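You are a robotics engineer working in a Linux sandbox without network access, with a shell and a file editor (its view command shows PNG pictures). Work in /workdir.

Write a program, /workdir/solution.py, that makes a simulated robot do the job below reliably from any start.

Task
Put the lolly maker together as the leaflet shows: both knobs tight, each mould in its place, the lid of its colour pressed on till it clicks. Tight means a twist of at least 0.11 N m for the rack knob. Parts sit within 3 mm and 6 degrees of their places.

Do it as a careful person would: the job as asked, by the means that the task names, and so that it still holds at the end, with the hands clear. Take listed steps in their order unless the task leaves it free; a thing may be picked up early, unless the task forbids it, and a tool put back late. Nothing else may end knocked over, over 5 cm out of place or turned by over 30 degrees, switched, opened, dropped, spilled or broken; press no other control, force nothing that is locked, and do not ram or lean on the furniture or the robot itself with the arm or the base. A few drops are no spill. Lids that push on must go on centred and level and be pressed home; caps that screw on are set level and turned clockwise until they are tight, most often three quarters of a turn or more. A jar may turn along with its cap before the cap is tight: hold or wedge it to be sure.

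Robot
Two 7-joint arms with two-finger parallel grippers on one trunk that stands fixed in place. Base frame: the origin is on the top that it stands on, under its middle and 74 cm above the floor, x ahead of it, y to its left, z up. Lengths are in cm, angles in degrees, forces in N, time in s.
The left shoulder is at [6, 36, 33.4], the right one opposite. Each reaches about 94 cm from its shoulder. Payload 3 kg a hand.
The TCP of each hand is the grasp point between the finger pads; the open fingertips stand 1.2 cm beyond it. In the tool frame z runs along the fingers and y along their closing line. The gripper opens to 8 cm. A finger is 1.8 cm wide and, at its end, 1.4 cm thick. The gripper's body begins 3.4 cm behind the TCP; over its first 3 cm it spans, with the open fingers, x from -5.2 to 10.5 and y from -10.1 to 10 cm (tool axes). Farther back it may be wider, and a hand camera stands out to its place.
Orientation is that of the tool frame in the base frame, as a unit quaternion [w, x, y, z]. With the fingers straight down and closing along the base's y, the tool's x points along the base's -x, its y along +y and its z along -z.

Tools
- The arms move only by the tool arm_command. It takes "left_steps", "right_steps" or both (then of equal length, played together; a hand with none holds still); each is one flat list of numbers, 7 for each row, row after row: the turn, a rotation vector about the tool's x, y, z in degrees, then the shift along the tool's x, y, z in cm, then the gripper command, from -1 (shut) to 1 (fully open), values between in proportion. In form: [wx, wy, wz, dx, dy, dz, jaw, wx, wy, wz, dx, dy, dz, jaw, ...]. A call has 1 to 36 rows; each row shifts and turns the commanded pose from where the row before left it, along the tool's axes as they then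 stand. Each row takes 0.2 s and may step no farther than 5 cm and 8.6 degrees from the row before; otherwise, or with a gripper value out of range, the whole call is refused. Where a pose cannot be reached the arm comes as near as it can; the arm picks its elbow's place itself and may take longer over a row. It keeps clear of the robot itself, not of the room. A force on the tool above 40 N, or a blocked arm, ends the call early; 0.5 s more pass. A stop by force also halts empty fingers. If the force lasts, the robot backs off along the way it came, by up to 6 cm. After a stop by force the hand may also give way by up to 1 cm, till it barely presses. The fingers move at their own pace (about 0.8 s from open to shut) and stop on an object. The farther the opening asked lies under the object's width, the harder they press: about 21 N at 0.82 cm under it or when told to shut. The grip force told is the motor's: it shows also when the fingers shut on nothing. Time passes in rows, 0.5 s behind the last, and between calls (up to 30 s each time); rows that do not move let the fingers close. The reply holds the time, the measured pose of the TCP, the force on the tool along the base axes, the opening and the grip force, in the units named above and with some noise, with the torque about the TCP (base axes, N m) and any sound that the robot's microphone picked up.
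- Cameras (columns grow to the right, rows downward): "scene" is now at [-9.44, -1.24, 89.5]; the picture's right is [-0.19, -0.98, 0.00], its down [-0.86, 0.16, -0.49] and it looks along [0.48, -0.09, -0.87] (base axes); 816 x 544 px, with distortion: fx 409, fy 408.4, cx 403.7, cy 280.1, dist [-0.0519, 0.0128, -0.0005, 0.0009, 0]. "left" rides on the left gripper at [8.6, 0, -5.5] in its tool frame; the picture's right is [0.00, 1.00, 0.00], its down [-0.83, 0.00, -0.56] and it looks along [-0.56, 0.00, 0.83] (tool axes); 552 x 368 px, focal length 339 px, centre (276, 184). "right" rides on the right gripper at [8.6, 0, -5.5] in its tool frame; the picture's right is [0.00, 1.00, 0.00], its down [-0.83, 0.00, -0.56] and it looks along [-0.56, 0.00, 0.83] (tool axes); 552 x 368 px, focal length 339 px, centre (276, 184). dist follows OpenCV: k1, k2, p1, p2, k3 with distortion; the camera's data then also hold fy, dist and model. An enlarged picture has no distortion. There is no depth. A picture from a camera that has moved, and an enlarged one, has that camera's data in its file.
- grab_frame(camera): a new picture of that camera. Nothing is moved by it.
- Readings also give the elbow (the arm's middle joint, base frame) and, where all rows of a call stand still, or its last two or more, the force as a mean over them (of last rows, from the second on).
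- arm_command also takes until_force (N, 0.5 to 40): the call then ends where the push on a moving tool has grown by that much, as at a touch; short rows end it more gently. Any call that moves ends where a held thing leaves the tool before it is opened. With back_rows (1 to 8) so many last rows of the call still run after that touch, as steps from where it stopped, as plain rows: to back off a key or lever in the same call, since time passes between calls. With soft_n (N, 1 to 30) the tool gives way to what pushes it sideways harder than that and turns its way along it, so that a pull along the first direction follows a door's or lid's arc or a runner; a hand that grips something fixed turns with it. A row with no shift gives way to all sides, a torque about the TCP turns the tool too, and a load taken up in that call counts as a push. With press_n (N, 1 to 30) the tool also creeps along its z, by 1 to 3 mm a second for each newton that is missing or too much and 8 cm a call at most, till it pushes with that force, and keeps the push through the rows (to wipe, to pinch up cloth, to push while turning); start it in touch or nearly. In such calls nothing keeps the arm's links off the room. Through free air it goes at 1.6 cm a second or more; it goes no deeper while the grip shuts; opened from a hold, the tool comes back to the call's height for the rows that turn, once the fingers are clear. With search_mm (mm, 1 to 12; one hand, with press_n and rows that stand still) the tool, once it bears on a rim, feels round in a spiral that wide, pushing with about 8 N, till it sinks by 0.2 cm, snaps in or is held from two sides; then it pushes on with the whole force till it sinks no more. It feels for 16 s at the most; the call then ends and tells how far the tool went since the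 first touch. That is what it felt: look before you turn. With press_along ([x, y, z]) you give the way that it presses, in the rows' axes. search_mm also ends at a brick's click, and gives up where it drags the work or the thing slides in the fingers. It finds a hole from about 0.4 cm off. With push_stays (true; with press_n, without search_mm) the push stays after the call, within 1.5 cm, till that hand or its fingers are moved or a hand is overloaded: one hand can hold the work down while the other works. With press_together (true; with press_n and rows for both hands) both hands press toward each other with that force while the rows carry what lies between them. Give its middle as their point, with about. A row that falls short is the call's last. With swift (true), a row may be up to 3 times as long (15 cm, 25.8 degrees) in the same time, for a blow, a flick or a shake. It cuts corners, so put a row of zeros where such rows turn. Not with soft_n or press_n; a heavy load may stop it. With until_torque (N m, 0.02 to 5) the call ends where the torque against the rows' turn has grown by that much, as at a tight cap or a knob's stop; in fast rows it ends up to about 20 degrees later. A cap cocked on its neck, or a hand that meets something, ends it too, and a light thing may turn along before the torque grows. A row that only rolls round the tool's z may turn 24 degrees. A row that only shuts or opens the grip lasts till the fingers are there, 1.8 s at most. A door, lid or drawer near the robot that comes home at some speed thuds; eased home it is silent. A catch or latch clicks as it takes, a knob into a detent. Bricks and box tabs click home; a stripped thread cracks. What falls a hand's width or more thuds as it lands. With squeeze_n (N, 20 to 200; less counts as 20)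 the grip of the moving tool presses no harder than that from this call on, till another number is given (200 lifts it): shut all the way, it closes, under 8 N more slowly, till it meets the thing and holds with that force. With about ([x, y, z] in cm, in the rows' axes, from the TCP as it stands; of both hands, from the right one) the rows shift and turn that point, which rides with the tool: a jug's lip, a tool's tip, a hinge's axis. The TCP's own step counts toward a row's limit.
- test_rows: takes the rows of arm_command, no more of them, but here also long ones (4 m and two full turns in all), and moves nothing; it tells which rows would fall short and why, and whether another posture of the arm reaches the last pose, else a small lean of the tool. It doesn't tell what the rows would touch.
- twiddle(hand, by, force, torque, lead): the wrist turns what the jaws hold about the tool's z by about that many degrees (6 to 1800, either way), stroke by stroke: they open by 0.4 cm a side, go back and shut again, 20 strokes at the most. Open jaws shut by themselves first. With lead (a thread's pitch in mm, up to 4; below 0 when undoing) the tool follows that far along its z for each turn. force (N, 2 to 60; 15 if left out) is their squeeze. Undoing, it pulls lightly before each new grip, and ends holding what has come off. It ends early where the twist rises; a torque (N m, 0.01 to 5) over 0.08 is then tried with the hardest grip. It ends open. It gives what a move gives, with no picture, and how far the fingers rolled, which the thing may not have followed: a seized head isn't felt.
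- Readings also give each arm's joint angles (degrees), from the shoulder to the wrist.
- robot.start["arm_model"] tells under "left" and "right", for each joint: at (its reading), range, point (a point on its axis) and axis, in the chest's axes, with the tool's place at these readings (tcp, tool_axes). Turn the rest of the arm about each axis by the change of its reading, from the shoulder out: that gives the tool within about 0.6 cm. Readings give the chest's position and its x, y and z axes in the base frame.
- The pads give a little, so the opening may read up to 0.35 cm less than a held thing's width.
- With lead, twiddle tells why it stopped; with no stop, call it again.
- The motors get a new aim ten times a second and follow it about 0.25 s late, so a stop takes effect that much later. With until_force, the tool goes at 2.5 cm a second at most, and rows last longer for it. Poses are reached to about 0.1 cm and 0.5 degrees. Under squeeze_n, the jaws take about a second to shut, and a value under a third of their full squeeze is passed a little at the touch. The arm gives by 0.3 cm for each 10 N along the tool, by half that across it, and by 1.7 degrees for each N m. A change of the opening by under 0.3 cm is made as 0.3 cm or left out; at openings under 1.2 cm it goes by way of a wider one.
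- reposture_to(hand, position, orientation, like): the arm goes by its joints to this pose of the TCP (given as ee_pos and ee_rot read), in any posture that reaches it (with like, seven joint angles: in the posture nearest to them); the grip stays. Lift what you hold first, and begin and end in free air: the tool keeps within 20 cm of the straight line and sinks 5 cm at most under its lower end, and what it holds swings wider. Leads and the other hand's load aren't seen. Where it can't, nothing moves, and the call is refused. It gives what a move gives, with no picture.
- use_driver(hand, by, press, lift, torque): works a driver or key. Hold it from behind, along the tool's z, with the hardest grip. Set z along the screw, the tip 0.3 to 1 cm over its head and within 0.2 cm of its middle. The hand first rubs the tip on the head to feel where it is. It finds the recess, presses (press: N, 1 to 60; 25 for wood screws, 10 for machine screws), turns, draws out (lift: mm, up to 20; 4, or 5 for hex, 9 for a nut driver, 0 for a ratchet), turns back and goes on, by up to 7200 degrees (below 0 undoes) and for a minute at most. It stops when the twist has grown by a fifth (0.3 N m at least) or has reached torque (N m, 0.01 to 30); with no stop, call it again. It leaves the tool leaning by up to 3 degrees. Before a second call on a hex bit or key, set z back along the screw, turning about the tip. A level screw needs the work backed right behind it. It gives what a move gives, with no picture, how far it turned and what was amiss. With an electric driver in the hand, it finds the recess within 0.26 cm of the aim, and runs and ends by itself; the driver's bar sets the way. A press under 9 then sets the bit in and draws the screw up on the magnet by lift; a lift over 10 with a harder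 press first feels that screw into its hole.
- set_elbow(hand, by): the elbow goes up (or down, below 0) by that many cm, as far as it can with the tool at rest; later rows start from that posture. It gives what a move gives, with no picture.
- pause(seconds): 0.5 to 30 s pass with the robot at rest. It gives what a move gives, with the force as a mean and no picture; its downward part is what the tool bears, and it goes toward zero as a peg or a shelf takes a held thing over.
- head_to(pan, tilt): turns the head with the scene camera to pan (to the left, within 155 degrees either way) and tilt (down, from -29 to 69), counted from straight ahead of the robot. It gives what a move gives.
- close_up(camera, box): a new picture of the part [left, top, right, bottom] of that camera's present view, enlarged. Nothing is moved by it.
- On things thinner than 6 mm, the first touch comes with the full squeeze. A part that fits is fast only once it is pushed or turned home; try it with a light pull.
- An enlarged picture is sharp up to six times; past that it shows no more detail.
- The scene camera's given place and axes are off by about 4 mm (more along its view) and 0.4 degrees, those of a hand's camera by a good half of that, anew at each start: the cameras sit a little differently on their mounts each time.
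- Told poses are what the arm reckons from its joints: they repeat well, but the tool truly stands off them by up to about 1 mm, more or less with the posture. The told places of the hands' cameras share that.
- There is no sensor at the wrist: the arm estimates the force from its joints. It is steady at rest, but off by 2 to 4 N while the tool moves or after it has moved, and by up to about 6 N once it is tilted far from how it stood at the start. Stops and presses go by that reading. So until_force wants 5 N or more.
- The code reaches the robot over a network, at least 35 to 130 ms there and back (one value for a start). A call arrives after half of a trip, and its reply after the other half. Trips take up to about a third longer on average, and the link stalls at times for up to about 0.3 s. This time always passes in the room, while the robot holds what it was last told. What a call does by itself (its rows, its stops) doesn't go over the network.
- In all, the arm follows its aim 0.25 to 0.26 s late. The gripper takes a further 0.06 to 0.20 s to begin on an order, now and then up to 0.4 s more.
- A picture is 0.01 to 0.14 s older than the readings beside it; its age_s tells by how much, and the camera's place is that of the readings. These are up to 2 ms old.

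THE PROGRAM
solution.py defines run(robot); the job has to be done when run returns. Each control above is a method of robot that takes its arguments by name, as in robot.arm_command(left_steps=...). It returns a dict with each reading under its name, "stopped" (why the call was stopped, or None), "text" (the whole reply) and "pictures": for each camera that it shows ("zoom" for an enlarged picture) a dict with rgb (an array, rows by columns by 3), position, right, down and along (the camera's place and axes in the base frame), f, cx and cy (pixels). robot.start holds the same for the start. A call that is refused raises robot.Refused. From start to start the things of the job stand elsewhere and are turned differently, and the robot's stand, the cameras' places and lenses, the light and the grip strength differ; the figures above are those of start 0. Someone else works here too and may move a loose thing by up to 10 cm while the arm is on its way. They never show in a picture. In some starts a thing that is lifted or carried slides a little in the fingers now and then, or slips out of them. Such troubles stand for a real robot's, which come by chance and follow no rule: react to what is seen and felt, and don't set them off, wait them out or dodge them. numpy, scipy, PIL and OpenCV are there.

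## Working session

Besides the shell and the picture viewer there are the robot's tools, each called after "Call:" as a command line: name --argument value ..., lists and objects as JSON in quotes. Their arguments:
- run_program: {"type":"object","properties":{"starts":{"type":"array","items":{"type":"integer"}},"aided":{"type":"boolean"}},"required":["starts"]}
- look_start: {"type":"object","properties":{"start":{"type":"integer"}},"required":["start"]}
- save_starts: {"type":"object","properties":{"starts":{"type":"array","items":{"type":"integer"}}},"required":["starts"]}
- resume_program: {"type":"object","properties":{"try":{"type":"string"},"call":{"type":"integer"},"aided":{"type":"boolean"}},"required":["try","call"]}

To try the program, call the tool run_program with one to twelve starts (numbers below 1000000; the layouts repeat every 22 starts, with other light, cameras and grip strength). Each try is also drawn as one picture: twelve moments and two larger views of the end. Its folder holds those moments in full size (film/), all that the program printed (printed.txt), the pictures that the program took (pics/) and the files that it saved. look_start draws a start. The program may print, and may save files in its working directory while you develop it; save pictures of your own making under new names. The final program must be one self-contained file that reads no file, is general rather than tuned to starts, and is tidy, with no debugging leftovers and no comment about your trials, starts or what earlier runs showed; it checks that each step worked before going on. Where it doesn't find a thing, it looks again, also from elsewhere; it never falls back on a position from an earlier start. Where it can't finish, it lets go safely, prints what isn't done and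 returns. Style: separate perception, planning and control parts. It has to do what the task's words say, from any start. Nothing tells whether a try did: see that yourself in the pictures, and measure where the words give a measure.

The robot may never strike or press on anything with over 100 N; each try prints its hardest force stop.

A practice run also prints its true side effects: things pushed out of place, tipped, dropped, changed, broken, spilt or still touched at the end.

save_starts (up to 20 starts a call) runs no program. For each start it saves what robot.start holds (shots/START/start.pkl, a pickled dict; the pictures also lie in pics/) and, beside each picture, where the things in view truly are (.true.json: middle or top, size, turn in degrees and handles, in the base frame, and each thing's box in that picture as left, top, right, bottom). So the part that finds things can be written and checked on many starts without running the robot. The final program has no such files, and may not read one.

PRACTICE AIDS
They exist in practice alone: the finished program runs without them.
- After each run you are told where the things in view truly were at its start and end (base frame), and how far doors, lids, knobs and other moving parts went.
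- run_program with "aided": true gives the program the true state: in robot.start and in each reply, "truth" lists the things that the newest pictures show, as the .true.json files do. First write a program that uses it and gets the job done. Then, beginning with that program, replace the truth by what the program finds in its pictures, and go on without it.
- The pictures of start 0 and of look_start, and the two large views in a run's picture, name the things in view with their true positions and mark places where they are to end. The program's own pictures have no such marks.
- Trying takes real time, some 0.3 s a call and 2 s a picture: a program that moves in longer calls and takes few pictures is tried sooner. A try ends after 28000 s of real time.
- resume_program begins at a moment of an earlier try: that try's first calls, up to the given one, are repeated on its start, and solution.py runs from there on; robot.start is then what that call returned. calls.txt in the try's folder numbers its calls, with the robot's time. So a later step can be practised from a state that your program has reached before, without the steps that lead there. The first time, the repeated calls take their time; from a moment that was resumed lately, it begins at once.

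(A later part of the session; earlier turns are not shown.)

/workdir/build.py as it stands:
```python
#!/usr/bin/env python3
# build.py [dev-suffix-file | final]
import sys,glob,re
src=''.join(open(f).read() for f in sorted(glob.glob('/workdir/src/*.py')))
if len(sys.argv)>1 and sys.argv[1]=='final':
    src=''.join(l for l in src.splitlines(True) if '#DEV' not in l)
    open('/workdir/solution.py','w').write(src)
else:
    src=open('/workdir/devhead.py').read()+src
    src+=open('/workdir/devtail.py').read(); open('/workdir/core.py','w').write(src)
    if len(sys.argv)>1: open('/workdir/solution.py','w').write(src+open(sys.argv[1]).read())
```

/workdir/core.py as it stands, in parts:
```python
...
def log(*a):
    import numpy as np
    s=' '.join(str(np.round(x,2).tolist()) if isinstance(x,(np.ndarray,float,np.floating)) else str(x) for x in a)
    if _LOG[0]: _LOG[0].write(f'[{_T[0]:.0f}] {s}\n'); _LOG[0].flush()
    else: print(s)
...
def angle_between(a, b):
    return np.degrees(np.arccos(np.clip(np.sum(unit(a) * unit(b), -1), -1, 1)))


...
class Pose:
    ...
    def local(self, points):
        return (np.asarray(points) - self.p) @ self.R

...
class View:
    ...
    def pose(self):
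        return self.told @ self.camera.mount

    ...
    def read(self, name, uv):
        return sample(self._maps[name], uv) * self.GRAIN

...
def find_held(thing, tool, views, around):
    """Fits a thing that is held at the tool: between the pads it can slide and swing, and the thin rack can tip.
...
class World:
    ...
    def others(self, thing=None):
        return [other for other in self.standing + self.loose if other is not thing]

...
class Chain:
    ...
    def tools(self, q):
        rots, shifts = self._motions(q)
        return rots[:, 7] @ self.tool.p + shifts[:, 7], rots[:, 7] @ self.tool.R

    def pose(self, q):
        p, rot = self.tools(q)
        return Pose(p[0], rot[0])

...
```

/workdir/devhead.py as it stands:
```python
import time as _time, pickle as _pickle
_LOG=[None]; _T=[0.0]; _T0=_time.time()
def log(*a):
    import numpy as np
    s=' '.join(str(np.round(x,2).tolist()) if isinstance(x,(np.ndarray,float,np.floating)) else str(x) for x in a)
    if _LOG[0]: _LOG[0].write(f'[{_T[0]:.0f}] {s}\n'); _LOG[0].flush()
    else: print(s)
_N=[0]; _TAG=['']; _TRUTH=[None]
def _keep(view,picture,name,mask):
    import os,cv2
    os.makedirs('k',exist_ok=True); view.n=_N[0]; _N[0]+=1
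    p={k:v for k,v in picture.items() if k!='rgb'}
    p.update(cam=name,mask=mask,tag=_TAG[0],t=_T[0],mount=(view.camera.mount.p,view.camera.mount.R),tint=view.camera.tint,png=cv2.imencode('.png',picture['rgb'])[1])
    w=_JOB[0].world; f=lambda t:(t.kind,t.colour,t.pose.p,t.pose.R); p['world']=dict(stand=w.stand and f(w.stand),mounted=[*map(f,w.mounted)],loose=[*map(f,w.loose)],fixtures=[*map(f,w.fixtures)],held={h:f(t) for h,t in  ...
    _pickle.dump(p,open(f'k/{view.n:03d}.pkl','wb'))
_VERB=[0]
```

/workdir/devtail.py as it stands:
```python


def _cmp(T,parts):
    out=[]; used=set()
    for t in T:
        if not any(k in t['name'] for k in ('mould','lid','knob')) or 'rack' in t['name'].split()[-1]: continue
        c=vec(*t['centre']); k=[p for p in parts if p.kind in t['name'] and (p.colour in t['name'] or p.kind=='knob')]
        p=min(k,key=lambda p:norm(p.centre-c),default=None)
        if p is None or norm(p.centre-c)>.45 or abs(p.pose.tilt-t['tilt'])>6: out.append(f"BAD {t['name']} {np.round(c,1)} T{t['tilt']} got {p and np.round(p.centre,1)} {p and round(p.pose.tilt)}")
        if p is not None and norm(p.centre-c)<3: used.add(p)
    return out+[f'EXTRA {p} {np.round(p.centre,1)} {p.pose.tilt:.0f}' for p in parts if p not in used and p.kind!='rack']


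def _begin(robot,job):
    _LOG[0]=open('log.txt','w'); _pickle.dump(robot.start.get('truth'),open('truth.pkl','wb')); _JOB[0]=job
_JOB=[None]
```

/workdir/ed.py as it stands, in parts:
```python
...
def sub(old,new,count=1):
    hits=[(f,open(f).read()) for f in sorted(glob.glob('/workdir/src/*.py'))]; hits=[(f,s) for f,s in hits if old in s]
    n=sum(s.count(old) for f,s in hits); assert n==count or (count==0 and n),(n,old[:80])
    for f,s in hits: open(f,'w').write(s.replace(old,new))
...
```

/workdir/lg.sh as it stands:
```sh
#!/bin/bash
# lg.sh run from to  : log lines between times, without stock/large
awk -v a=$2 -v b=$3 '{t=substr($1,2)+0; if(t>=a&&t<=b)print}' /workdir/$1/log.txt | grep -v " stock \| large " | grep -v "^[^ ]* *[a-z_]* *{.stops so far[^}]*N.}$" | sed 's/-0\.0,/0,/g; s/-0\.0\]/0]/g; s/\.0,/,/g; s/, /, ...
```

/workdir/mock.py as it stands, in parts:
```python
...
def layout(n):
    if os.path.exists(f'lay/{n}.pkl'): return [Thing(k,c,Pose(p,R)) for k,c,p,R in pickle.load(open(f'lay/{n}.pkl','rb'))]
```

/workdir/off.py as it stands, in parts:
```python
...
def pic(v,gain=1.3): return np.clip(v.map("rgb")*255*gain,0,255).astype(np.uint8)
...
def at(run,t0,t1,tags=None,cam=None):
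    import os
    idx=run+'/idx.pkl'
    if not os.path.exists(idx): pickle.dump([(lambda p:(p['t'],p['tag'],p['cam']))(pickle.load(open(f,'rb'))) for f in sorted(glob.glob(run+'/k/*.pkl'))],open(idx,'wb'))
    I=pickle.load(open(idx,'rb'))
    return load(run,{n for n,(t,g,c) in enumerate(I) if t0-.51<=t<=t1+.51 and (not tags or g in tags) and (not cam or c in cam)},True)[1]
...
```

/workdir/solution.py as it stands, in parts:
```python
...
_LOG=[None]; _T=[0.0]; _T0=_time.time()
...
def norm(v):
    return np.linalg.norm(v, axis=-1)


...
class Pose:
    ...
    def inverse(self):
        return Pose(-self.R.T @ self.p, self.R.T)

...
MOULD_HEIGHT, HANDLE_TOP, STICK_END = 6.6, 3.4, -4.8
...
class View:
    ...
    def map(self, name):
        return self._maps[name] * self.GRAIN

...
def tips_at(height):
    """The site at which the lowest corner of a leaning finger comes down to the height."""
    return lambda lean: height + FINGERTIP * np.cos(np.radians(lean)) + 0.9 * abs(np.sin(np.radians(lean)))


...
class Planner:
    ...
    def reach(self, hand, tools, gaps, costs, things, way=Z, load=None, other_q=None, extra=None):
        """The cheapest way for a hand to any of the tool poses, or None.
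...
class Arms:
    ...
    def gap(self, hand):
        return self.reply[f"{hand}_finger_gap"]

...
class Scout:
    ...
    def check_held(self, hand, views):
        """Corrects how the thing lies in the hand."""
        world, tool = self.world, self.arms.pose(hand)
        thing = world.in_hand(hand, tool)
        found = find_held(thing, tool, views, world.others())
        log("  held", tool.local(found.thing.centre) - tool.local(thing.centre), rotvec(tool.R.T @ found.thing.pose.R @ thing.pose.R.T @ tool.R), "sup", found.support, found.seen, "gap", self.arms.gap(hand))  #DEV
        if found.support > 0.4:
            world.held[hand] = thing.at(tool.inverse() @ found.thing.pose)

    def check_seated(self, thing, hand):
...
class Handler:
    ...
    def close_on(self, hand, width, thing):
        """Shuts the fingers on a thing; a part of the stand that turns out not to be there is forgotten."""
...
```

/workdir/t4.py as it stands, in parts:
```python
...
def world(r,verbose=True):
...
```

```bash
cd /workdir && cat > t54.py <<'E'
import re,glob,numpy as np,collections
for f in sorted(glob.glob('runs/04[0239]*/log.txt')):
    L=open(f).read().splitlines()
    for i,l in enumerate(L):
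        m=re.search(r'\[(\d+)\] +closed (\w+) gap ([\d.]+) for 1.45',l)
        if not m: continue
        pre=[x for x in L[max(0,i-8):i] if ' pick ' in x]
        if not pre: continue
        print(m[3], f.split('/')[1][4:], pre[-1][:100], '|', l.split('force')[-1])
E
python t54.py | sort | awk 'NR<=30 || NR%4==0'; grep -n "lid" src/25_grips.py | head -30; grep -n '"lid"' -A6 src/05_things.py | head -40
```

```text
1.32 start210 [1168] pick red lid [71.97, 21.98, 5.44] tilt 0.0 left place 0 1.45 3.65 cost 4.0 [-13.62, 39.46, 29 |  [-0.7, 1.8, -0.2]
1.36 start238 [1122] pick yellow lid [76.74, 27.93, 5.42] tilt 0.0 left place 0 1.45 3.65 cost 4.35 [-20.46, 47.77 |  [1.0, 2.1, 1.4]
1.38 start236 [1119] pick green lid [71.42, 33.21, 5.39] tilt 0.0 left place 0 1.45 3.65 cost 4.13 [-11.21, 33.09, |  [0.2, 0.0, 1.8]
1.39 start200 [1424] pick red lid [71.54, 22.63, 5.39] tilt 0.0 left place 0 1.45 3.65 cost 4.13 [8.33, 34.27, 3.6 |  [0.0, -1.6, 0.5]
1.4 start203 [1226] pick red lid [71.35, 22.69, 5.45] tilt 0.0 left place 0 1.45 3.65 cost 4.12 [14.63, 33.98, -3 |  [1.1, 1.5, 1.4]
1.4 start217 [976] pick yellow lid [76.59, 27.57, 5.47] tilt 0.0 left place 0 1.45 3.65 cost 4.18 [-20.44, 47.69, |  [1.2, -0.4, -0.3]
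1.4 start220 [1009] pick red lid [70.61, 22.16, 5.41] tilt 0.0 left place 0 1.45 3.65 cost 4.11 [15.2, 32.98, -3. |  [0.8, -1.0, 2.1]
1.4 start221 [1028] pick yellow lid [76.75, 27.95, 5.44] tilt 0.0 left place 0 1.45 3.65 cost 4.25 [-15.45, 45.42 |  [0.1, -1.4, 1.7]
1.4 start221 [1186] pick red lid [71.47, 22.65, 5.42] tilt 0.0 left place 0 1.45 3.65 cost 4.12 [14.46, 34.12, -3 |  [1.3, -1.9, 1.0]
1.4 start226 [1063] pick green lid [71.48, 33.2, 5.42] tilt 0.0 left place 0 1.45 3.65 cost 4.05 [-24.76, 36.54,  |  [0.0, -0.3, 2.3]
1.4 start226 [981] pick red lid [66.15, 27.9, 5.47] tilt 0.0 left place 0 1.45 3.65 cost 3.9 [-7.42, 26.05, 15.57 |  [0.6, 0.5, 1.5]
1.4 start228 [1063] pick yellow lid [76.68, 27.97, 5.43] tilt 0.0 left place 0 1.45 3.65 cost 4.3 [-14.71, 44.95, |  [-1.1, -0.6, -1.4]
1.4 start228 [1110] pick green lid [71.38, 33.27, 5.39] tilt 0.0 left place 0 1.45 3.65 cost 4.16 [-33.02, 40.08, |  [-0.7, 1.3, -0.6]
1.4 start231 [1387] pick red lid [71.42, 22.61, 5.47] tilt 0.0 left place 0 1.45 3.65 cost 4.11 [15.01, 34.09, -3 |  [0.0, 2.0, 0.3]
1.4 start232 [1048] pick yellow lid [77.45, 26.88, 5.45] tilt 0.0 left place 0 1.45 3.65 cost 4.27 [-18.44, 48.99 |  [-0.6, -0.6, -0.2]
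1.4 start232 [1237] pick red lid [71.83, 21.92, 5.42] tilt 0.0 left place 0 1.45 3.65 cost 3.96 [1.45, 35.54, 12. |  [-0.9, 0.0, 1.5]
1.4 start233 [959] pick red lid [65.99, 28.89, 5.43] tilt 0.0 left place 0 1.45 3.65 cost 3.88 [-3.12, 25.16, 10. |  [-0.3, 0.6, -1.2]
1.4 start235 [1162] pick green lid [68.79, 36.35, 5.45] tilt 0.0 left place 0 1.45 3.65 cost 4.07 [-27.47, 31.83, |  [2.6, 1.1, 2.3]
1.4 start236 [1268] pick red lid [71.43, 22.61, 5.4] tilt 0.0 left place 0 1.45 3.65 cost 4.12 [14.29, 34.12, -3. |  [-0.2, -1.2, 2.0]
1.4 start239 [1026] pick green lid [71.2, 32.63, 5.39] tilt 0.0 left place 0 1.45 3.65 cost 4.0 [-23.91, 35.98, 2 |  [-0.5, -1.5, -0.2]
1.4 start240 [1634] pick red lid [71.35, 22.67, 5.44] tilt 0.0 left place 0 1.45 3.65 cost 4.1 [10.86, 33.92, 0.7 |  [1.0, -1.7, 1.2]
1.41 start237 [1010] pick red lid [71.25, 20.93, 5.47] tilt 0.0 left place 0 1.45 3.65 cost 4.1 [11.62, 34.33, 1.5 |  [1.8, 0.0, -1.5]
1.42 start234 [1445] pick red lid [74.04, 21.93, 5.33] tilt 7.03 left place 0 1.45 3.65 cost 4.2 [11.47, 42.12, 1. |  [2.3, 0.4, 2.1]
1.42 start235 [1079] pick red lid [68.89, 25.77, 5.49] tilt 0.0 left place 0 1.45 3.65 cost 3.95 [-11.95, 31.74, 2 |  [1.1, 1.1, -1.7]
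1.43 start214 [1147] pick red lid [71.46, 22.6, 5.45] tilt 0.0 left place 0 1.45 3.65 cost 4.1 [10.7, 34.1, 0.97,  |  [-0.2, -0.4, 2.7]
1.43 start222 [1120] pick red lid [71.46, 22.68, 5.46] tilt 0.0 left place 0 1.45 3.65 cost 4.12 [14.95, 34.11, -3 |  [0.0, 0.6, -0.3]
1.43 start222 [1172] pick yellow lid [76.77, 27.99, 5.43] tilt 0.0 left place 0 1.45 3.65 cost 4.28 [-20.59, 47.83 |  [-1.1, -0.5, 1.1]
1.43 start228 [1364] pick red lid [71.34, 22.74, 5.42] tilt 0.0 left place 0 1.45 3.65 cost 4.1 [10.4, 33.85, 1.21 |  [-1.6, 1.4, -0.2]
1.43 start230 [1190] pick red lid [70.95, 22.3, 5.43] tilt 0.0 left place 0 1.45 3.65 cost 4.09 [10.88, 33.41, 1.1 |  [1.1, -0.9, 0.7]
1.43 start240 [1450] pick red lid [66.07, 27.95, 5.44] tilt 0.0 left place 0 1.45 3.65 cost 4.03 [-36.05, 35.2, 46 |  [-0.4, -1.5, 1.5]
1.44 start221 [988] pick red lid [66.14, 27.94, 5.43] tilt 0.0 left place 0 1.45 3.65 cost 3.9 [-1.81, 25.45, 9.73 |  [-0.4, -1.8, 2.4]
1.45 start229 [1070] pick red lid [66.1, 27.93, 5.47] tilt 0.0 left place 0 1.45 3.65 cost 3.94 [-4.99, 25.69, 13. |  [0.3, 0.1, -0.1]
1.46 start214 [1194] pick yellow lid [76.79, 27.91, 5.46] tilt 0.0 left place 0 1.45 3.65 cost 4.34 [-10.22, 43.77 |  [-2.2, 0.0, 1.4]
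1.47 start200 [1253] pick yellow lid [76.81, 27.97, 5.43] tilt 0.0 left place 0 1.45 3.65 cost 4.38 [-10.37, 43.83 |  [0.0, -1.0, 0.2]
1.47 start219 [1108] pick yellow lid [76.72, 28.02, 5.41] tilt 0.0 left place 0 1.45 3.65 cost 4.38 [-14.12, 44.83 |  [-0.3, -1.3, -0.1]
1.47 start238 [1079] pick red lid [66.12, 27.92, 5.41] tilt 0.0 left place 0 1.45 3.65 cost 3.98 [-14.21, 27.13, 2 |  [-0.2, 2.2, 0.3]
1.48 start203 [1025] pick red lid [66.06, 27.98, 5.45] tilt 0.0 left place 0 1.45 3.65 cost 3.89 [-27.61, 30.9, 36 |  [0.5, 1.7, -0.2]
1.48 start217 [1021] pick green lid [71.24, 32.79, 5.46] tilt 0.0 left place 0 1.45 3.65 cost 4.02 [-27.54, 37.4,  |  [0.3, 0.1, 0.5]
1.48 start221 [1068] pick green lid [71.36, 33.19, 5.38] tilt 0.0 left place 0 1.45 3.65 cost 4.11 [-25.42, 36.57, |  [1.0, -2.0, 1.0]
1.48 start225 [1050] pick red lid [66.18, 28.11, 5.45] tilt 0.0 left place 0 1.45 3.65 cost 3.93 [-12.25, 26.77, 2 |  [-0.1, 1.1, 3.2]
1.48 start229 [1150] pick green lid [71.65, 33.35, 5.31] tilt 0.0 left place 0 1.45 3.65 cost 4.13 [-12.75, 33.61, |  [-1.2, -0.9, -0.7]
1.48 start233 [998] pick yellow lid [78.04, 26.36, 5.43] tilt 0.0 left place 0 1.45 3.65 cost 4.15 [-6.16, 45.93,  |  [-0.6, 0.1, 0.3]
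1.48 start236 [1074] pick yellow lid [76.73, 27.92, 5.39] tilt 0.0 left place 0 1.45 3.65 cost 4.41 [-14.71, 45.18 |  [-1.2, 0.0, 2.0]
1.49 start214 [1237] pick green lid [71.49, 33.19, 5.42] tilt 0.0 left place 0 1.45 3.65 cost 4.24 [-20.52, 35.19, |  [-1.8, -0.9, 1.9]
1.49 start228 [1021] pick red lid [66.08, 27.94, 5.45] tilt 0.0 left place 0 1.45 3.65 cost 3.98 [-22.4, 29.06, 31 |  [-1.2, 1.1, 1.1]
1.49 start240 [1487] pick yellow lid [63.29, 17.99, 5.42] tilt 7.39 left place 0 1.45 3.65 cost 4.26 [-39.78, 39.8 |  [-0.2, -0.6, 1.0]
86:    "lid": [*grips_across(PLACE, tips_at(0.95), 1.45, (0, 10, 20, 32), (2.2, 1.2)),
101:def squeeze_cost(tools, gaps, way, solids, floors):
109:            room[alive] = (np.minimum(room[alive], distance_to(solids, passing, 1.0).min(1))
155:        solids, floors = solids_of(thing for thing in things if thing not in floors), solids_of(floors)
156:        solids += self.world.keep_out
159:            solids += hand_boxes(self.arms.chains[other].pose(other_q), self.arms.gap(other))
163:            costs[batch] += squeeze_cost([tools[k] for k in batch], np.take(gaps, batch), way, solids, floors)
223:            room = distance_to(solids_of(self.world.others(thing)), swept, 0.3).min(1)
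255:    def free_spots(self, radius, solids):
262:        low, high = (distance_to(solids, spots + z * Z, 20) for z in (0.5, 7))
281:                (swing(axis, -Z), 7 * (held.kind == "lid")), (np.eye(3), 4),
288:        solids = solids_of(thing for thing in things if thing.kind != "tray") + MAST + self.world.keep_out
295:        spots, costs = self.free_spots(min(norm(skin - held.centre).max(), 6.0), solids)
299:                       if distance_to(solids, pose(skin[::5]) + spots[k], 2).min() > 1]
29:    "lid": [Cone(HOME, 0.4, 0.73, HANDLE_TOP, 0.73), Cone(HOME, 0, 2.1, 0.4, 2.1), Cone(HOME, -0.6, 1.42, 0, 1.52),
30-            box_between((-0.5, -0.2, STICK_END), (0.5, 0.2, -0.6))],
31-    "knob": [Cone(HOME, KNOB_CHAMFER, 1.31, KNOB_HEIGHT, 1.31), Cone(HOME, 0, 0.5, KNOB_CHAMFER, 1.31)],
32-    "rack": [box_between((-8.4, -5.4, 0), (8.4, 5.4, RACK_THICK)),
33-             box_between((-10.8, -1.2, 0), (10.8, 1.2, RACK_THICK)),
34-             *(Cone(upright_at(*at), 0, 1.34, RACK_THICK, 1.34) for at in STUDS)],
35-    "stand": [box_between((-12.5, -5.8, 0), (12.5, 5.8, PLATE_TOP)),
--
43:SKIN = {kind: np.vstack([solid.surface(0.6) for solid in SOLIDS[kind]]) for kind in ("mould", "lid", "knob", "rack")}
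44:MIDDLE = {"mould": MOULD_HEIGHT / 2, "lid": -0.7, "knob": KNOB_HEIGHT / 2}
45-
46-
47-@dataclass(eq=False)
48-class Thing:
49-    kind: str
50-    colour: str
```

```bash
cd /workdir && cat _v.py; cat off.py; cat t52.py; ./lg.sh runs/049_start236 1115 1215 170; ls runs/049_start236 | head
```

```text
from off import *
import sys
run,t0,t1=sys.argv[1],float(sys.argv[2]),float(sys.argv[3])
V=at(run,t0,t1)
print([(v.n,round(v.t),v.tag,v.camera.name if hasattr(v,'camera') else '') for v in V])
save('a.png',[pic(v) for v in V[:int(sys.argv[4]) if len(sys.argv)>4 else 6]],3,0.9)
from core import *
import pickle,glob,time
np.set_printoptions(linewidth=200,suppress=True,precision=2)
def load(run,only=None,mounts=False):
    import os
    cams={'scene':Camera('scene',.6),'left':Camera('left',.25),'right':Camera('right',.25)}; V=[]
    for n,f in enumerate(sorted(glob.glob(run+'/k/*.pkl'))):
        if only is not None and n not in only: continue
        p=pickle.load(open(f,'rb')); p['rgb']=cv2.imdecode(p['png'],1); c=cams[p['cam']]
        if mounts: c.mount=Pose(*p['mount']); c.tint=p['tint']; c.slack=.05 if norm(c.mount.p)>0 else c.slack
        v=View(p,c); m=p['mask']; v.mask_robot([Box(Pose(a,b),h) for a,b,h in m[0]] if isinstance(m[0],list) else [] if m[0] is None else hand_boxes(v.told@CAMERA_IN_TOOL.inverse(),m[0],False),*m[1:]); v.world=unpack(p.get('world')); v.tag,v.n,v.t=p['tag'],n,p['t']; V.append(v)
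    return (pickle.load(open(run+'/truth.pkl','rb')) if os.path.exists(run+'/truth.pkl') else None),V,cams
def pic(v,gain=1.3): return np.clip(v.map("rgb")*255*gain,0,255).astype(np.uint8)
def draw(view,things,gain=1.3):
    im=np.clip(view.map("rgb")*255*gain,0,255).astype(np.uint8).copy()
    for t in things:
        P,n=outline(t,view)
        for u,v in view.project(P):
            if 0<=u<im.shape[1]-1 and 0<=v<im.shape[0]-1: im[int(round(v)),int(round(u))]=(255,255,255) if t.kind not in('stand','leaflet') else (255,0,255)
    return im
def classes(v):
    m={k:v.map(k) for k in v._maps}; m["slate"]=m["grey"]*0; c=lambda k,col:m[k][...,None]*np.array(col)
    im=c('red',(255,0,0))+c('yellow',(255,255,0))+c('green',(0,255,0))+c('blue',(0,80,255))+c('wood',(120,70,30))+c('table',(30,70,60))+c('white',(200,200,200))+c('slate',(90,0,110))
    return (np.clip(im,0,255)*v.open[...,None]).astype(np.uint8)
def save(name,ims,cols=3,sc=1):
    ims=[cv2.resize(i,(int(552*sc),int(368*sc)),interpolation=cv2.INTER_AREA) for i in ims]
    while len(ims)%cols: ims.append(ims[0]*0)
    cv2.imwrite(name,np.vstack([np.hstack(ims[i:i+cols]) for i in range(0,len(ims),cols)])[...,::-1])
def at(run,t0,t1,tags=None,cam=None):
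    import os
    idx=run+'/idx.pkl'
    if not os.path.exists(idx): pickle.dump([(lambda p:(p['t'],p['tag'],p['cam']))(pickle.load(open(f,'rb'))) for f in sorted(glob.glob(run+'/k/*.pkl'))],open(idx,'wb'))
    I=pickle.load(open(idx,'rb'))
    return load(run,{n for n,(t,g,c) in enumerate(I) if t0-.51<=t<=t1+.51 and (not tags or g in tags) and (not cam or c in cam)},True)[1]
def tool_of(v): return v.told@CAMERA_IN_TOOL.inverse()

def unpack(d):
    if not d: return None
    w=World(); f=lambda e:e and Thing(e[0],e[1],Pose(e[2],e[3])); w.stand,w.leaflet=f(d['stand']),f(d['leaflet']); w.mounted,w.loose,w.fixtures=([*map(f,d[k])] for k in('mounted','loose','fixtures')); w.held={h:f(t) for h,t in d['held'].items()}
    w.tools={h:Pose(*e) for h,e in d['tools'].items()}; w.inhand=[w.in_hand(h,w.tools[h]) for h in w.held]; return w
from off import *
import core
P=[]
for run,t in (('runs/049_start238',1152),('runs/043_start235',1189)):
    v=at(run,t,t,['aim'])[0]; W=v.world; h=next(iter(W.held)); tool=W.tools[h]; th=W.inhand[0]; ar=W.others()
    print(run,'held',W.held[h].pose.p.round(2),W.held[h].pose.axis.round(3))
    hinge=tool.R[:,1]; across=unit(np.cross(hinge,th.pose.axis+0.01*tool.axis))
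    for roll in (0,90):
        f=fit(th.at(th.pose@flat_pose(0,0,0,roll)),[v],PLAY['lid'],(0.6,0.4,0.25,0.15,0.1),ar,axes=np.column_stack([across,hinge,np.cross(across,hinge)]))
        print(roll,(tool.local(f.thing.centre)-tool.local(th.centre)).round(2),round(angle_between(f.thing.pose.axis,th.pose.axis),1),f.support,f.seen,f.sureness)
    g=find_held(th,tool,[v],ar); print('found',(tool.local(g.thing.centre)-tool.local(th.centre)).round(2),round(angle_between(g.thing.pose.axis,th.pose.axis),1),g.support,g.seen,g.sureness)
    P+=[draw(v,[th])[128:,156:396],draw(v,[g.thing])[128:,156:396]]
cv2.imwrite('a.png',cv2.resize(np.hstack(P),None,fx=1.6,fy=1.6,interpolation=cv2.INTER_CUBIC)[...,::-1])
[1119] stand [0.04,0.04,-0.01] 0.1 sup 0.67 0.33
[1119] seated yellow lid [0.02,-0.03,-0.01] tilt 0.41 sup 1.0 0.59
[1119] STEP the green lid at the back right
[1119] pick green lid [71.42,33.21,5.39] tilt 0.0 left place 0 1.45 3.65 cost 4.13 [-11.21,33.09,15.05,102.87,-11.46,45.52,-127.18]
[1130] confirm green lid [71.42,33.21,5.39] shift 0.06 sup 1.0 0.85 share 0.85
[1130] joint [71.43,33.21,5.38] tilt 0.0 sup 0.88
[1137] advance left short [0.04,0.02,0.02] force [-0.5,-0.1,1.6]
[1138] closed left gap 1.38 for 1.45 force [0.2,0,1.8]
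[1140] held [-0.13,0,0.16] [-0.45,0.63,-75.14] sup 0.89 0.5 gap 1.38
[1140] STEP the green lid at the back right
[1140] place left [46.22,13.8,9.71] tilt 0.72 2.85 cost 1.34 [-13.21,-3.01,42.21,143.72,3.92,39.14,-146.27]
[1145] stand [0,-0.06,-0.01] 0.37 sup 0.79 0.38
[1145] held [-0.31,0,0.46] [0.16,0.62,0.68] sup 1.0 0.51 gap 1.37
[1152] advance left short [-0.03,0.05,-0.05] force [-0.9,-0.3,2.6]
[1152] stand [0.02,0.06,0.02] -0.15 sup 0.66 0.3
[1152] held [0.14,0,0.11] [-1.66,-0.31,-96.41] sup 0.45 0.15 gap 1.48
[1160] sunk [0.02,-0.07,-0.03] force [-1.3,-1,2.0]
[1162] press 12 [46.49,13.82,10.03] [-1.4,-0.1,11.3]
[1163] press 20 [46.5,13.81,10.03] [-5.4,1.6,21.1]
[1165] press 30 [46.53,13.77,10.01] [-5.9,1.7,31.2]
[1170] stand [0.01,-0.02,0.0] 0.02 sup 0.65 0.38
[1170] seated green lid [0.01,-0.01,-0.2] tilt 0.17 sup 0.96 0.45
[1170] STEP the green lid at the back right
[1172] stand [0.01,-0.03,0.0] -0.02 sup 0.59 0.36
[1176] STOP row 10 (left hand): force 
[1176] advance left short [-0.05,0.03,0.01] force [0,-0.1,4.2]
[1178] closed left gap 1.42 for 1.45 force [-0.1,0.1,3.8]
[1180] stand [-0.04,-0.08,0] -0.08 sup 0.6 0.36
[1180] held [0.15,0.01,-0.17] [0.19,1.49,-0.52] sup 0.77 0.18 gap 1.48
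[1180] mouth? 43 1.0
[1183] advance left short [0.01,-0.02,0.01] force [-1,-1,2.0]
[1183] stand [0.04,0.07,0.01] -0.1 sup 0.58 0.26
[1183] held [0.11,0.01,-0.11] [0,-0.05,-1.42] sup 1.0 0.08 gap 1.48
[1190] sunk [0.02,0.02,-0.04] force [-0.8,-1.3,3.5]
[1192] {'heard': 'snap'}
[1192] press 12 [45.91,13.79,9.06] [-2.5,0.8,9.1]
[1195] stand [0,-0.01,0.0] 0.12 sup 0.58 0.38
[1195] seated green lid [0.01,0,-0.12] tilt 0.47 sup 1.0 0.51
[1195] STEP the green lid at the front left
[1195] pick green lid [82.82,9.96,2.24] tilt 114.11 left pass 85 0.5 2.9 cost 10.17 [17.99,56.54,-0.91,66.18,32.81,40.18,-66.1]
[1204] confirm green lid [82.82,9.96,2.24] shift 0.11 sup 1.0 0.28 share 0.0
[1204] joint [82.81,9.93,2.17] tilt 113.74 sup 0.89
[1208] advance left short [0,0,0.05] force [-3.2,-0.5,4.9]
[1209] closed left gap 0.4 for 0.5 force [-2.7,-1.4,5.5]
[1212] held [-0.07,0,-0.11] [0.11,0.75,-0.1] sup 0.98 0.7 gap 0.4
[1212] STEP the green lid at the front left
calls.txt
film
film.png
k
log.txt
pics
printed.txt
solution.py
truth.pkl
```

```bash
cd /workdir && cat > t55.py <<'E'
from off import *
import sys
run=sys.argv[1]
V=at(run,float(sys.argv[2]),float(sys.argv[3]),['held','aim'])
print([(v.t,v.tag) for v in V])
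P=[pic(v,1.5)[128:,156:396] for v in V[:5]]
cv2.imwrite('a.png',cv2.resize(np.hstack(P),None,fx=1.6,fy=1.6,interpolation=cv2.INTER_CUBIC)[...,::-1])
E
python t55.py runs/049_start236 1139 1184
```

```text
[(1140.3, 'held'), (1145.2, 'aim'), (1152.4, 'aim'), (1179.7, 'aim'), (1182.6, 'aim')]
```

View /workdir/a.png

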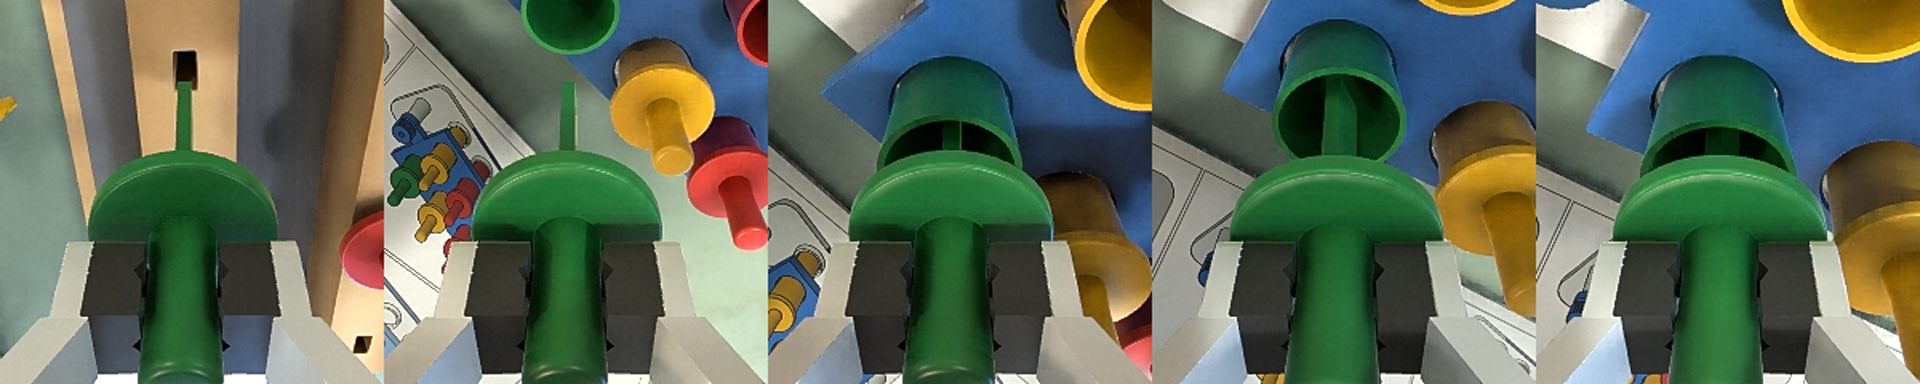

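```bash
cd /workdir && cat > t56.py <<'E'
from off import *
import re,sys
from multiprocessing import Pool
cases=[]
for f in sorted(glob.glob('runs/04[0239]*/log.txt')):
    L=open(f).read().splitlines()
    for i,l in enumerate(L):
        m=re.search(r'\[(\d+)\] +closed (\w+) gap ([\d.]+) for 1.45',l)
        if not m or float(m[3])>1.455: continue
        if not [x for x in L[max(0,i-8):i] if ' pick ' in x]: continue
        end=next((x for x in L[i:i+45] if 'sunk' in x or 'TROUBLE' in x),None)
        if end and 'sunk' in end: cases.append((f[:-8],int(m[1]),int(re.match(r'\[(\d+)',end)[1]),m[3]))
def one(c):
    run,t0,t1,g=c
    try: V=at(run,t0,t1,['held','aim'])
    except Exception as e: return str(c)+str(e)
    V=[v for v in V if v.world and v.world.held]
    if len(V)<3: return str(c)+' few'
    h=next(iter(V[0].world.held)); nominal=V[0].world.held[h]; v=V[-1]; W=v.world; tool=W.tools[h]
    out=f'{run[5:]} {t0} {g}'
    for start in (W.held[h],nominal):
        th=start.at(tool@start.pose); f=find_held(th,tool,[v],W.others())
        out+=f' | {(tool.local(f.thing.pose.p)-nominal.pose.p).round(2)} tilt {angle_between(f.thing.pose.axis,tool.R@nominal.pose.axis):.1f} sup {f.support:.2f} {f.seen:.2f}'
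    return out
for run in {c[0] for c in cases}: at(run,0,-5)
with Pool(2) as p:
    for o in p.imap(one,cases): print(o,flush=True)
E
OMP_NUM_THREADS=1 timeout 560 python t56.py
```

```text
040_start200 1441 1.39 | [0.02 0.01 0.14] tilt 0.5 sup 1.00 0.08 | [0.05 0.   0.05] tilt 0.3 sup 1.00 0.08
040_start203 1128 1.44 | [-0.06 -0.02  0.02] tilt 0.8 sup 1.00 0.07 | [ 0.    0.   -0.09] tilt 0.4 sup 1.00 0.07
040_start203 1243 1.4 | [-0.01 -0.05 -0.  ] tilt 0.6 sup 1.00 0.07 | [-0.01 -0.03  0.03] tilt 0.1 sup 1.00 0.07
040_start210 1179 1.32 | [-0.26  0.02  0.49] tilt 1.2 sup 0.80 0.08 | [ 0.06  0.01 -0.14] tilt 0.2 sup 1.00 0.08
040_start214 1167 1.43 | [ 0.07  0.04 -0.1 ] tilt 0.9 sup 1.00 0.07 | [ 0.03  0.03 -0.03] tilt 0.2 sup 1.00 0.08
040_start217 990 1.4 | [-0.23 -0.01  0.62] tilt 0.3 sup 0.56 0.14 | [0.03 0.   0.03] tilt 0.1 sup 1.00 0.09
040_start219 1160 1.45 | [-0.05 -0.04  0.01] tilt 0.5 sup 1.00 0.06 | [-0.05 -0.02  0.04] tilt 0.2 sup 1.00 0.07
042_start220 1026 1.4 | [-0.08  0.02  0.08] tilt 0.6 sup 1.00 0.10 | [-0.01  0.02 -0.02] tilt 0.1 sup 1.00 0.10
042_start226 994 1.4 | [-0.1   0.    0.14] tilt 0.2 sup 0.96 0.13 | [-0.01  0.   -0.  ] tilt 0.1 sup 0.96 0.12
042_start226 1076 1.4 | [-0.21  0.01  0.45] tilt 0.5 sup 0.88 0.08 | [ 0.05  0.   -0.01] tilt 0.1 sup 1.00 0.08
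042_start231 1403 1.4 | [-0.01  0.   -0.03] tilt 0.2 sup 1.00 0.07 | [-0.02  0.   -0.  ] tilt 0.1 sup 1.00 0.07
042_start234 1461 1.42 | [-0.12 -0.05  0.13] tilt 0.6 sup 1.00 0.07 | [ 0.13 -0.02 -0.08] tilt 0.4 sup 0.64 0.07
043_start221 999 1.44 | [-0.09  0.05  0.07] tilt 0.6 sup 1.00 0.07 | [ 0.11  0.01 -0.  ] tilt 0.4 sup 0.62 0.07
043_start221 1040 1.4 | [-0.15  0.06  0.22] tilt 0.7 sup 1.00 0.09 | [ 0.12  0.01 -0.05] tilt 0.1 sup 0.53 0.10
043_start221 1201 1.4 | [ 0.02 -0.04 -0.06] tilt 1.1 sup 1.00 0.06 | [ 0.   -0.03  0.05] tilt 0.2 sup 1.00 0.06
043_start228 1080 1.4 | [-0.26 -0.03  0.19] tilt 0.8 sup 1.00 0.08 | [-0.06 -0.02 -0.13] tilt 0.4 sup 1.00 0.08
043_start228 1123 1.4 | [-0.44 -0.02  0.41] tilt 0.9 sup 0.67 0.08 | [-0.08 -0.02 -0.04] tilt 0.4 sup 1.00 0.08
043_start228 1384 1.43 | [-0.03 -0.02 -0.25] tilt 1.2 sup 1.00 0.05 | [-0.08 -0.02 -0.12] tilt 0.4 sup 1.00 0.06
043_start229 1082 1.45 | [-0.17 -0.06 -0.02] tilt 0.5 sup 1.00 0.06 | [-0.04 -0.02 -0.1 ] tilt 0.4 sup 0.83 0.06
043_start229 1122 1.45 | [-0.06 -0.04  0.13] tilt 0.3 sup 1.00 0.07 | [-0.   -0.02 -0.02] tilt 0.1 sup 1.00 0.07
043_start230 1206 1.43 | [ 0.11  0.03 -0.12] tilt 1.1 sup 1.00 0.08 | [ 0.08  0.02 -0.04] tilt 0.3 sup 1.00 0.08
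043_start230 1248 1.45 | [ 0.05  0.02 -0.14] tilt 0.4 sup 1.00 0.07 | [ 0.05  0.01 -0.13] tilt 0.3 sup 1.00 0.07
043_start233 970 1.4 | [-0.08 -0.    0.13] tilt 0.7 sup 0.96 0.13 | [-0. -0. -0.] tilt 0.2 sup 1.00 0.13
043_start235 1093 1.42 | [ 0.14  0.05 -0.18] tilt 0.9 sup 1.00 0.10 | [ 0.08  0.03 -0.08] tilt 0.2 sup 1.00 0.10
043_start235 1177 1.4 | [-0.43  0.01  0.58] tilt 0.7 sup 0.59 0.09 | [-0.    0.03  0.02] tilt 0.2 sup 1.00 0.09
043_start237 1026 1.41 | [-0.14  0.    0.01] tilt 0.2 sup 1.00 0.10 | [-0.11  0.01 -0.04] tilt 0.3 sup 1.00 0.10
049_start222 1141 1.43 | [ 0.05 -0.03 -0.14] tilt 0.6 sup 0.85 0.07 | [ 0.07 -0.01 -0.11] tilt 0.1 sup 0.92 0.06
049_start222 1185 1.43 | [-0.27 -0.02  0.48] tilt 0.7 sup 0.56 0.14 | [-0.03 -0.01  0.  ] tilt 0.2 sup 1.00 0.08
049_start225 1261 1.44 | [ 0.14 -0.01 -0.02] tilt 0.4 sup 1.00 0.09 | [ 0.11 -0.01  0.08] tilt 0.5 sup 1.00 0.08
049_start232 1063 1.4 | [-0.39 -0.01  0.49] tilt 0.2 sup 0.65 0.09 | [-0.04  0.01 -0.03] tilt 0.3 sup 1.00 0.08
049_start232 1247 1.4 | [-0.06 -0.02 -0.18] tilt 0.5 sup 1.00 0.05 | [-0.05 -0.01 -0.15] tilt 0.6 sup 1.00 0.05
049_start236 1044 1.44 | [-0.02  0.02 -0.  ] tilt 0.1 sup 1.00 0.09 | [ 0.01  0.01 -0.05] tilt 0.4 sup 1.00 0.09
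049_start236 1138 1.38 | [-0.35  0.01  0.84] tilt 0.6 sup 0.47 0.15 | [ 0.1   0.01 -0.07] tilt 0.1 sup 1.00 0.09
049_start236 1286 1.4 | [-0.02 -0.02  0.03] tilt 0.4 sup 1.00 0.08 | [ 0.   -0.02 -0.03] tilt 0.1 sup 1.00 0.08
049_start238 1137 1.36 | [ 0.15 -0.    0.46] tilt 18.9 sup 0.70 0.14 | [ 0.12 -0.    0.03] tilt 0.4 sup 1.00 0.10
049_start239 1039 1.4 | [-0.22  0.03  0.33] tilt 0.3 sup 0.93 0.07 | [-0.01  0.01 -0.1 ] tilt 0.5 sup 1.00 0.07
049_start240 1462 1.43 | [-0.06 -0.01  0.35] tilt 0.5 sup 0.97 0.15 | [-0.04 -0.01  0.3 ] tilt 0.0 sup 1.00 0.15
049_start240 1650 1.4 | [-0.01 -0.04 -0.09] tilt 1.3 sup 1.00 0.06 | [ 0.01 -0.01  0.02] tilt 0.1 sup 1.00 0.07
```

```bash
cd /workdir && cp -r src src_ctx15 && cat ed.py && grep -n "1\.45\|HANDLE_TOP *=\|HANDLE_TOP," src/*.py && sed -n 1,28p src/05_things.py
```

```text
import glob
def sub(old,new,count=1):
    hits=[(f,open(f).read()) for f in sorted(glob.glob('/workdir/src/*.py'))]; hits=[(f,s) for f,s in hits if old in s]
    n=sum(s.count(old) for f,s in hits); assert n==count or (count==0 and n),(n,old[:80])
    for f,s in hits: open(f,'w').write(s.replace(old,new))
def span(start,end,new):
    hits=[(f,open(f).read()) for f in sorted(glob.glob('/workdir/src/*.py'))]; hits=[(f,s) for f,s in hits if start in s]
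    assert len(hits)==1 and hits[0][1].count(start)==1,(len(hits),start); f,s=hits[0]; a=s.index(start); b=s.index(end,a+1) if end else len(s)
    open(f,'w').write(s[:a]+new+s[b:])
src/00_base.py:215:            for x, inner, outer, z0, z1 in ((0.9, 0.0, 1.45, FINGERTIP, -0.6),
src/05_things.py:11:MOULD_HEIGHT, HANDLE_TOP, STICK_END = 6.6, 3.4, -4.8
src/05_things.py:29:    "lid": [Cone(HOME, 0.4, 0.73, HANDLE_TOP, 0.73), Cone(HOME, 0, 2.1, 0.4, 2.1), Cone(HOME, -0.6, 1.42, 0, 1.52),
src/25_grips.py:85:              *grips_along(1.45, MOULD_HEIGHT / 2, MOULD_HEIGHT, (8.0,))],
src/25_grips.py:86:    "lid": [*grips_across(PLACE, tips_at(0.95), 1.45, (0, 10, 20, 32), (2.2, 1.2)),
src/25_grips.py:91:            *grips_across(MOVE, lambda lean: 2.4, 1.45, (45, 60, 75, 90, 105), (2.0, 1.0), (0.0, 0.5)),
src/45_handler.py:287:        self.close_on(hand, 1.45, lid)
src/45_handler.py:290:        self.grips[hand] = Grip(PLACE, world.held[hand].pose.inverse(), 1.45, reach.gap, 0.0)


# The things of the job, each in its own frame.
HOME = Pose()
COLOURS = ("red", "yellow", "green")
PLATE_TOP, POST_TOP, STUD_TOP, RACK_THICK = 0.8, 4.0, 6.0, 0.8
RACK_TOP = POST_TOP + RACK_THICK
STUDS = [(-10.8, 0.0), (10.8, 0.0)]
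SEATS = [(x, y) for y in (2.9, -2.9) for x in (-5.6, 0.0, 5.6)]
BORE = 1.66
MOULD_HEIGHT, HANDLE_TOP, STICK_END = 6.6, 3.4, -4.8
LYING_TILT, LYING_HEIGHT = 85.6, 1.53    # of a mould's axis and middle, when it lies on its side
KNOB_HEIGHT, KNOB_CHAMFER, KNOB_HOLE, KNOB_COUNTERSINK = 1.5, 0.3, 0.31, 0.1
THREAD_START, KNOB_LOWEST = 0.6, -0.4    # how high over the rack a knob looks before it is turned, and if upside down
KNOB_WIDTH, KNOB_FLATS, KNOB_FACET = 2.64, 2.44, 45    # across its corners, across its flats, degrees between flats
TRAY_TOP, TRAY_HALF, TRAY_RIM, HOLDER_TOP = 0.8, vec(13.5, 13.0), 0.8, 5.6
CLUTTER_TOP = HOLDER_TOP + HANDLE_TOP + 0.8
LEAFLET_SIZE, LEAFLET_LEAN = (42.0, 29.7), 30.0
LEAFLET_FACE = Pose((0, 0, 0.5), turn(X, 90 - LEAFLET_LEAN))
LEAFLET_GUARD = box_between((-22.5, 22, -1.9), (22.5, 31.2, 1.5)).moved(LEAFLET_FACE)    # extra room round its top


def upright_at(x, y):
    return Pose((x, y, 0))


SOLIDS = {
    "mould": [Cone(HOME, 0, 1.29, MOULD_HEIGHT, 1.8)],
```

```bash
cd /workdir && python - <<'E'
from ed import *
sub('''MOULD_HEIGHT, HANDLE_TOP, STICK_END = 6.6, 3.4, -4.8''','''MOULD_HEIGHT, HANDLE_TOP, HANDLE_WIDTH, STICK_END = 6.6, 3.4, 1.45, -4.8''')
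sub('''tips_at(0.95), 1.45, (0''','''tips_at(0.95), HANDLE_WIDTH, (0''')
sub('''lambda lean: 2.4, 1.45, (45''','''lambda lean: 2.4, HANDLE_WIDTH, (45''')
sub('''self.close_on(hand, 1.45, lid)''','''self.close_on(hand, HANDLE_WIDTH, lid)''')
sub('''.pose.inverse(), 1.45, reach.gap''','''.pose.inverse(), HANDLE_WIDTH, reach.gap''')
sub('''        """Corrects how the thing lies in the hand."""
''','''        """Corrects how the thing lies in the hand; a lid that is squeezed oval only seems to have shifted a little."""
''')
sub('''        if found.support > 0.4:
            world.held[hand] = thing.at(tool.inverse() @ found.thing.pose)
''','''        oval = thing.kind == "lid" and 0 <= HANDLE_WIDTH - self.arms.gap(hand) < 0.3
        little = norm(found.thing.centre - thing.centre) < 1.2 and angle_between(found.thing.pose.axis, thing.pose.axis) < 5
        if found.support > 0.4 and not (oval and little):
            world.held[hand] = thing.at(tool.inverse() @ found.thing.pose)
''')
sub('''        little = norm(found.thing.centre - thing.centre) < 1.2 and angle_between(found.thing.pose.axis, thing.pose.axis) < 5
        if found.support > 0.4 and not (oval and little):
''','''        shift, swung = norm(found.thing.centre - thing.centre), angle_between(found.thing.pose.axis, thing.pose.axis)
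        if found.support > 0.4 and not (oval and shift < 1.2 and swung < 5):
''')
E
./build.py final && awk 'length>120' solution.py; grep -n "DEV\|_TAG\|_T\[\|log(" solution.py; python -m pyflakes solution.py 2>&1 | head; wc solution.py; sed -n 1,60p solution.py
```

```text
348:            "bright": np.log(val + 0.03) / 0.45,
349:            "any": np.log(smooth + 0.03) / 0.45}
python3.13: No module named pyflakes
  2833  16739 140989 solution.py
"""Puts the lolly maker together: rack, two knobs, six moulds, six lids.

Lengths are in cm, angles in degrees and forces in N, in the robot's base frame.
The file has five parts: geometry, perception, planning, control and the job.
"""
import copy
import itertools
from dataclasses import dataclass, field, replace
from functools import cache, cached_property

import cv2
import numpy as np
from scipy import ndimage
from scipy.linalg import block_diag
from scipy.spatial.transform import Rotation

# ======================================================================
# Geometry
# ======================================================================

X, Y, Z = np.eye(3)
HANDS = ("left", "right")


class Trouble(Exception):
    """A step did not work; the caller may look again and retry."""


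MISHAPS = (Trouble, ValueError, IndexError, cv2.error)    # the latter come of pictures that show too little


def vec(*values):
    return np.array(values, float)


def norm(v):
    return np.linalg.norm(v, axis=-1)


def unit(v):
    return v / np.maximum(norm(v), 1e-9)[..., None]


def turn(axis, degrees):
    return Rotation.from_rotvec(np.multiply(axis, degrees), degrees=True).as_matrix()


def rotvec(rot):
    return Rotation.from_matrix(rot).as_rotvec(degrees=True)


def angle_between(a, b):
    return np.degrees(np.arccos(np.clip(np.sum(unit(a) * unit(b), -1), -1, 1)))


def swing(a, b):
    """The shortest rotation that takes direction a to direction b."""
    return turn(unit(np.cross(a, b) + 1e-9 * X), angle_between(a, b))
```

```bash
cd /workdir && cat m1.py; cat d0.py; cat devtail.py | head -60; nproc; free -g | head -2
```

```text
import sys,os,core,mock,time,traceback
from core import *
exec(open(sys.argv[1]).read(),core.__dict__)
for n in map(int,sys.argv[2:]):
    S=mock.Sim(n%22,mock.layout(n%22),n,float(os.environ.get('SLIP',0))); d=f'/workdir/mk/{n}'; os.system(f'rm -rf {d}; mkdir -p {d}'); os.chdir(d); core._N[0]=0; t0=time.time()
    S.moves=int(os.environ.get('MOVES',0))
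    try: core.run(S)
    except Exception: print(traceback.format_exc()[-900:])
    print(n,'sim',round(S.t),'real',round(time.time()-t0),'clicked',len(S.clicked),'knobs',list(S.spin.values()),flush=True); os.system('grep "SIM " log.txt | cut -c1-150 | head'); os.chdir('/workdir')



def _cmp(T,parts):
    out=[]; used=set()
    for t in T:
        if not any(k in t['name'] for k in ('mould','lid','knob')) or 'rack' in t['name'].split()[-1]: continue
        c=vec(*t['centre']); k=[p for p in parts if p.kind in t['name'] and (p.colour in t['name'] or p.kind=='knob')]
        p=min(k,key=lambda p:norm(p.centre-c),default=None)
        if p is None or norm(p.centre-c)>.45 or abs(p.pose.tilt-t['tilt'])>6: out.append(f"BAD {t['name']} {np.round(c,1)} T{t['tilt']} got {p and np.round(p.centre,1)} {p and round(p.pose.tilt)}")
        if p is not None and norm(p.centre-c)<3: used.add(p)
    return out+[f'EXTRA {p} {np.round(p.centre,1)} {p.pose.tilt:.0f}' for p in parts if p not in used and p.kind!='rack']


def _begin(robot,job):
    _LOG[0]=open('log.txt','w'); _pickle.dump(robot.start.get('truth'),open('truth.pkl','wb')); _JOB[0]=job
_JOB=[None]
2
               total        used        free      shared  buff/cache   available
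Mem:               3           0           2           0           0           3
```

```bash
cd /workdir && cat > m3.py <<'E'
# runs the FINAL solution.py on the mock
import sys,os,time,traceback,importlib.util,core,mock
spec=importlib.util.spec_from_file_location('sol','/workdir/solution.py'); sol=importlib.util.module_from_spec(spec); sys.modules['sol']=sol; spec.loader.exec_module(sol)
for n in map(int,sys.argv[1:]):
    S=mock.Sim(n%22,mock.layout(n%22),n,0.0); d=f'/workdir/mk/f{n}'; os.system(f'rm -rf {d}; mkdir -p {d}'); os.chdir(d); t0=time.time(); S.moves=0
    core._LOG[0]=open('log.txt','w')
    try: sol.run(S)
    except Exception: print(traceback.format_exc()[-900:])
    print(n,'sim',round(S.t),'real',round(time.time()-t0),'clicked',len(S.clicked),'knobs',list(S.spin.values()),os.listdir('.'),flush=True); os.chdir('/workdir')
E
./build.py >/dev/null; ./build.py final; (OMP_NUM_THREADS=1 python m3.py 1 > o1.txt 2>&1 & OMP_NUM_THREADS=1 python m3.py 4 > o2.txt 2>&1; wait); tail -n 8 o1.txt o2.txt
```

```text
==> o1.txt <==
The lolly maker is put together.
1 sim 1038 real 151 clicked 6 knobs [2000, 2000] ['log.txt']

==> o2.txt <==
The lolly maker is put together.
4 sim 1096 real 147 clicked 6 knobs [2000, 2000] ['log.txt']
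```

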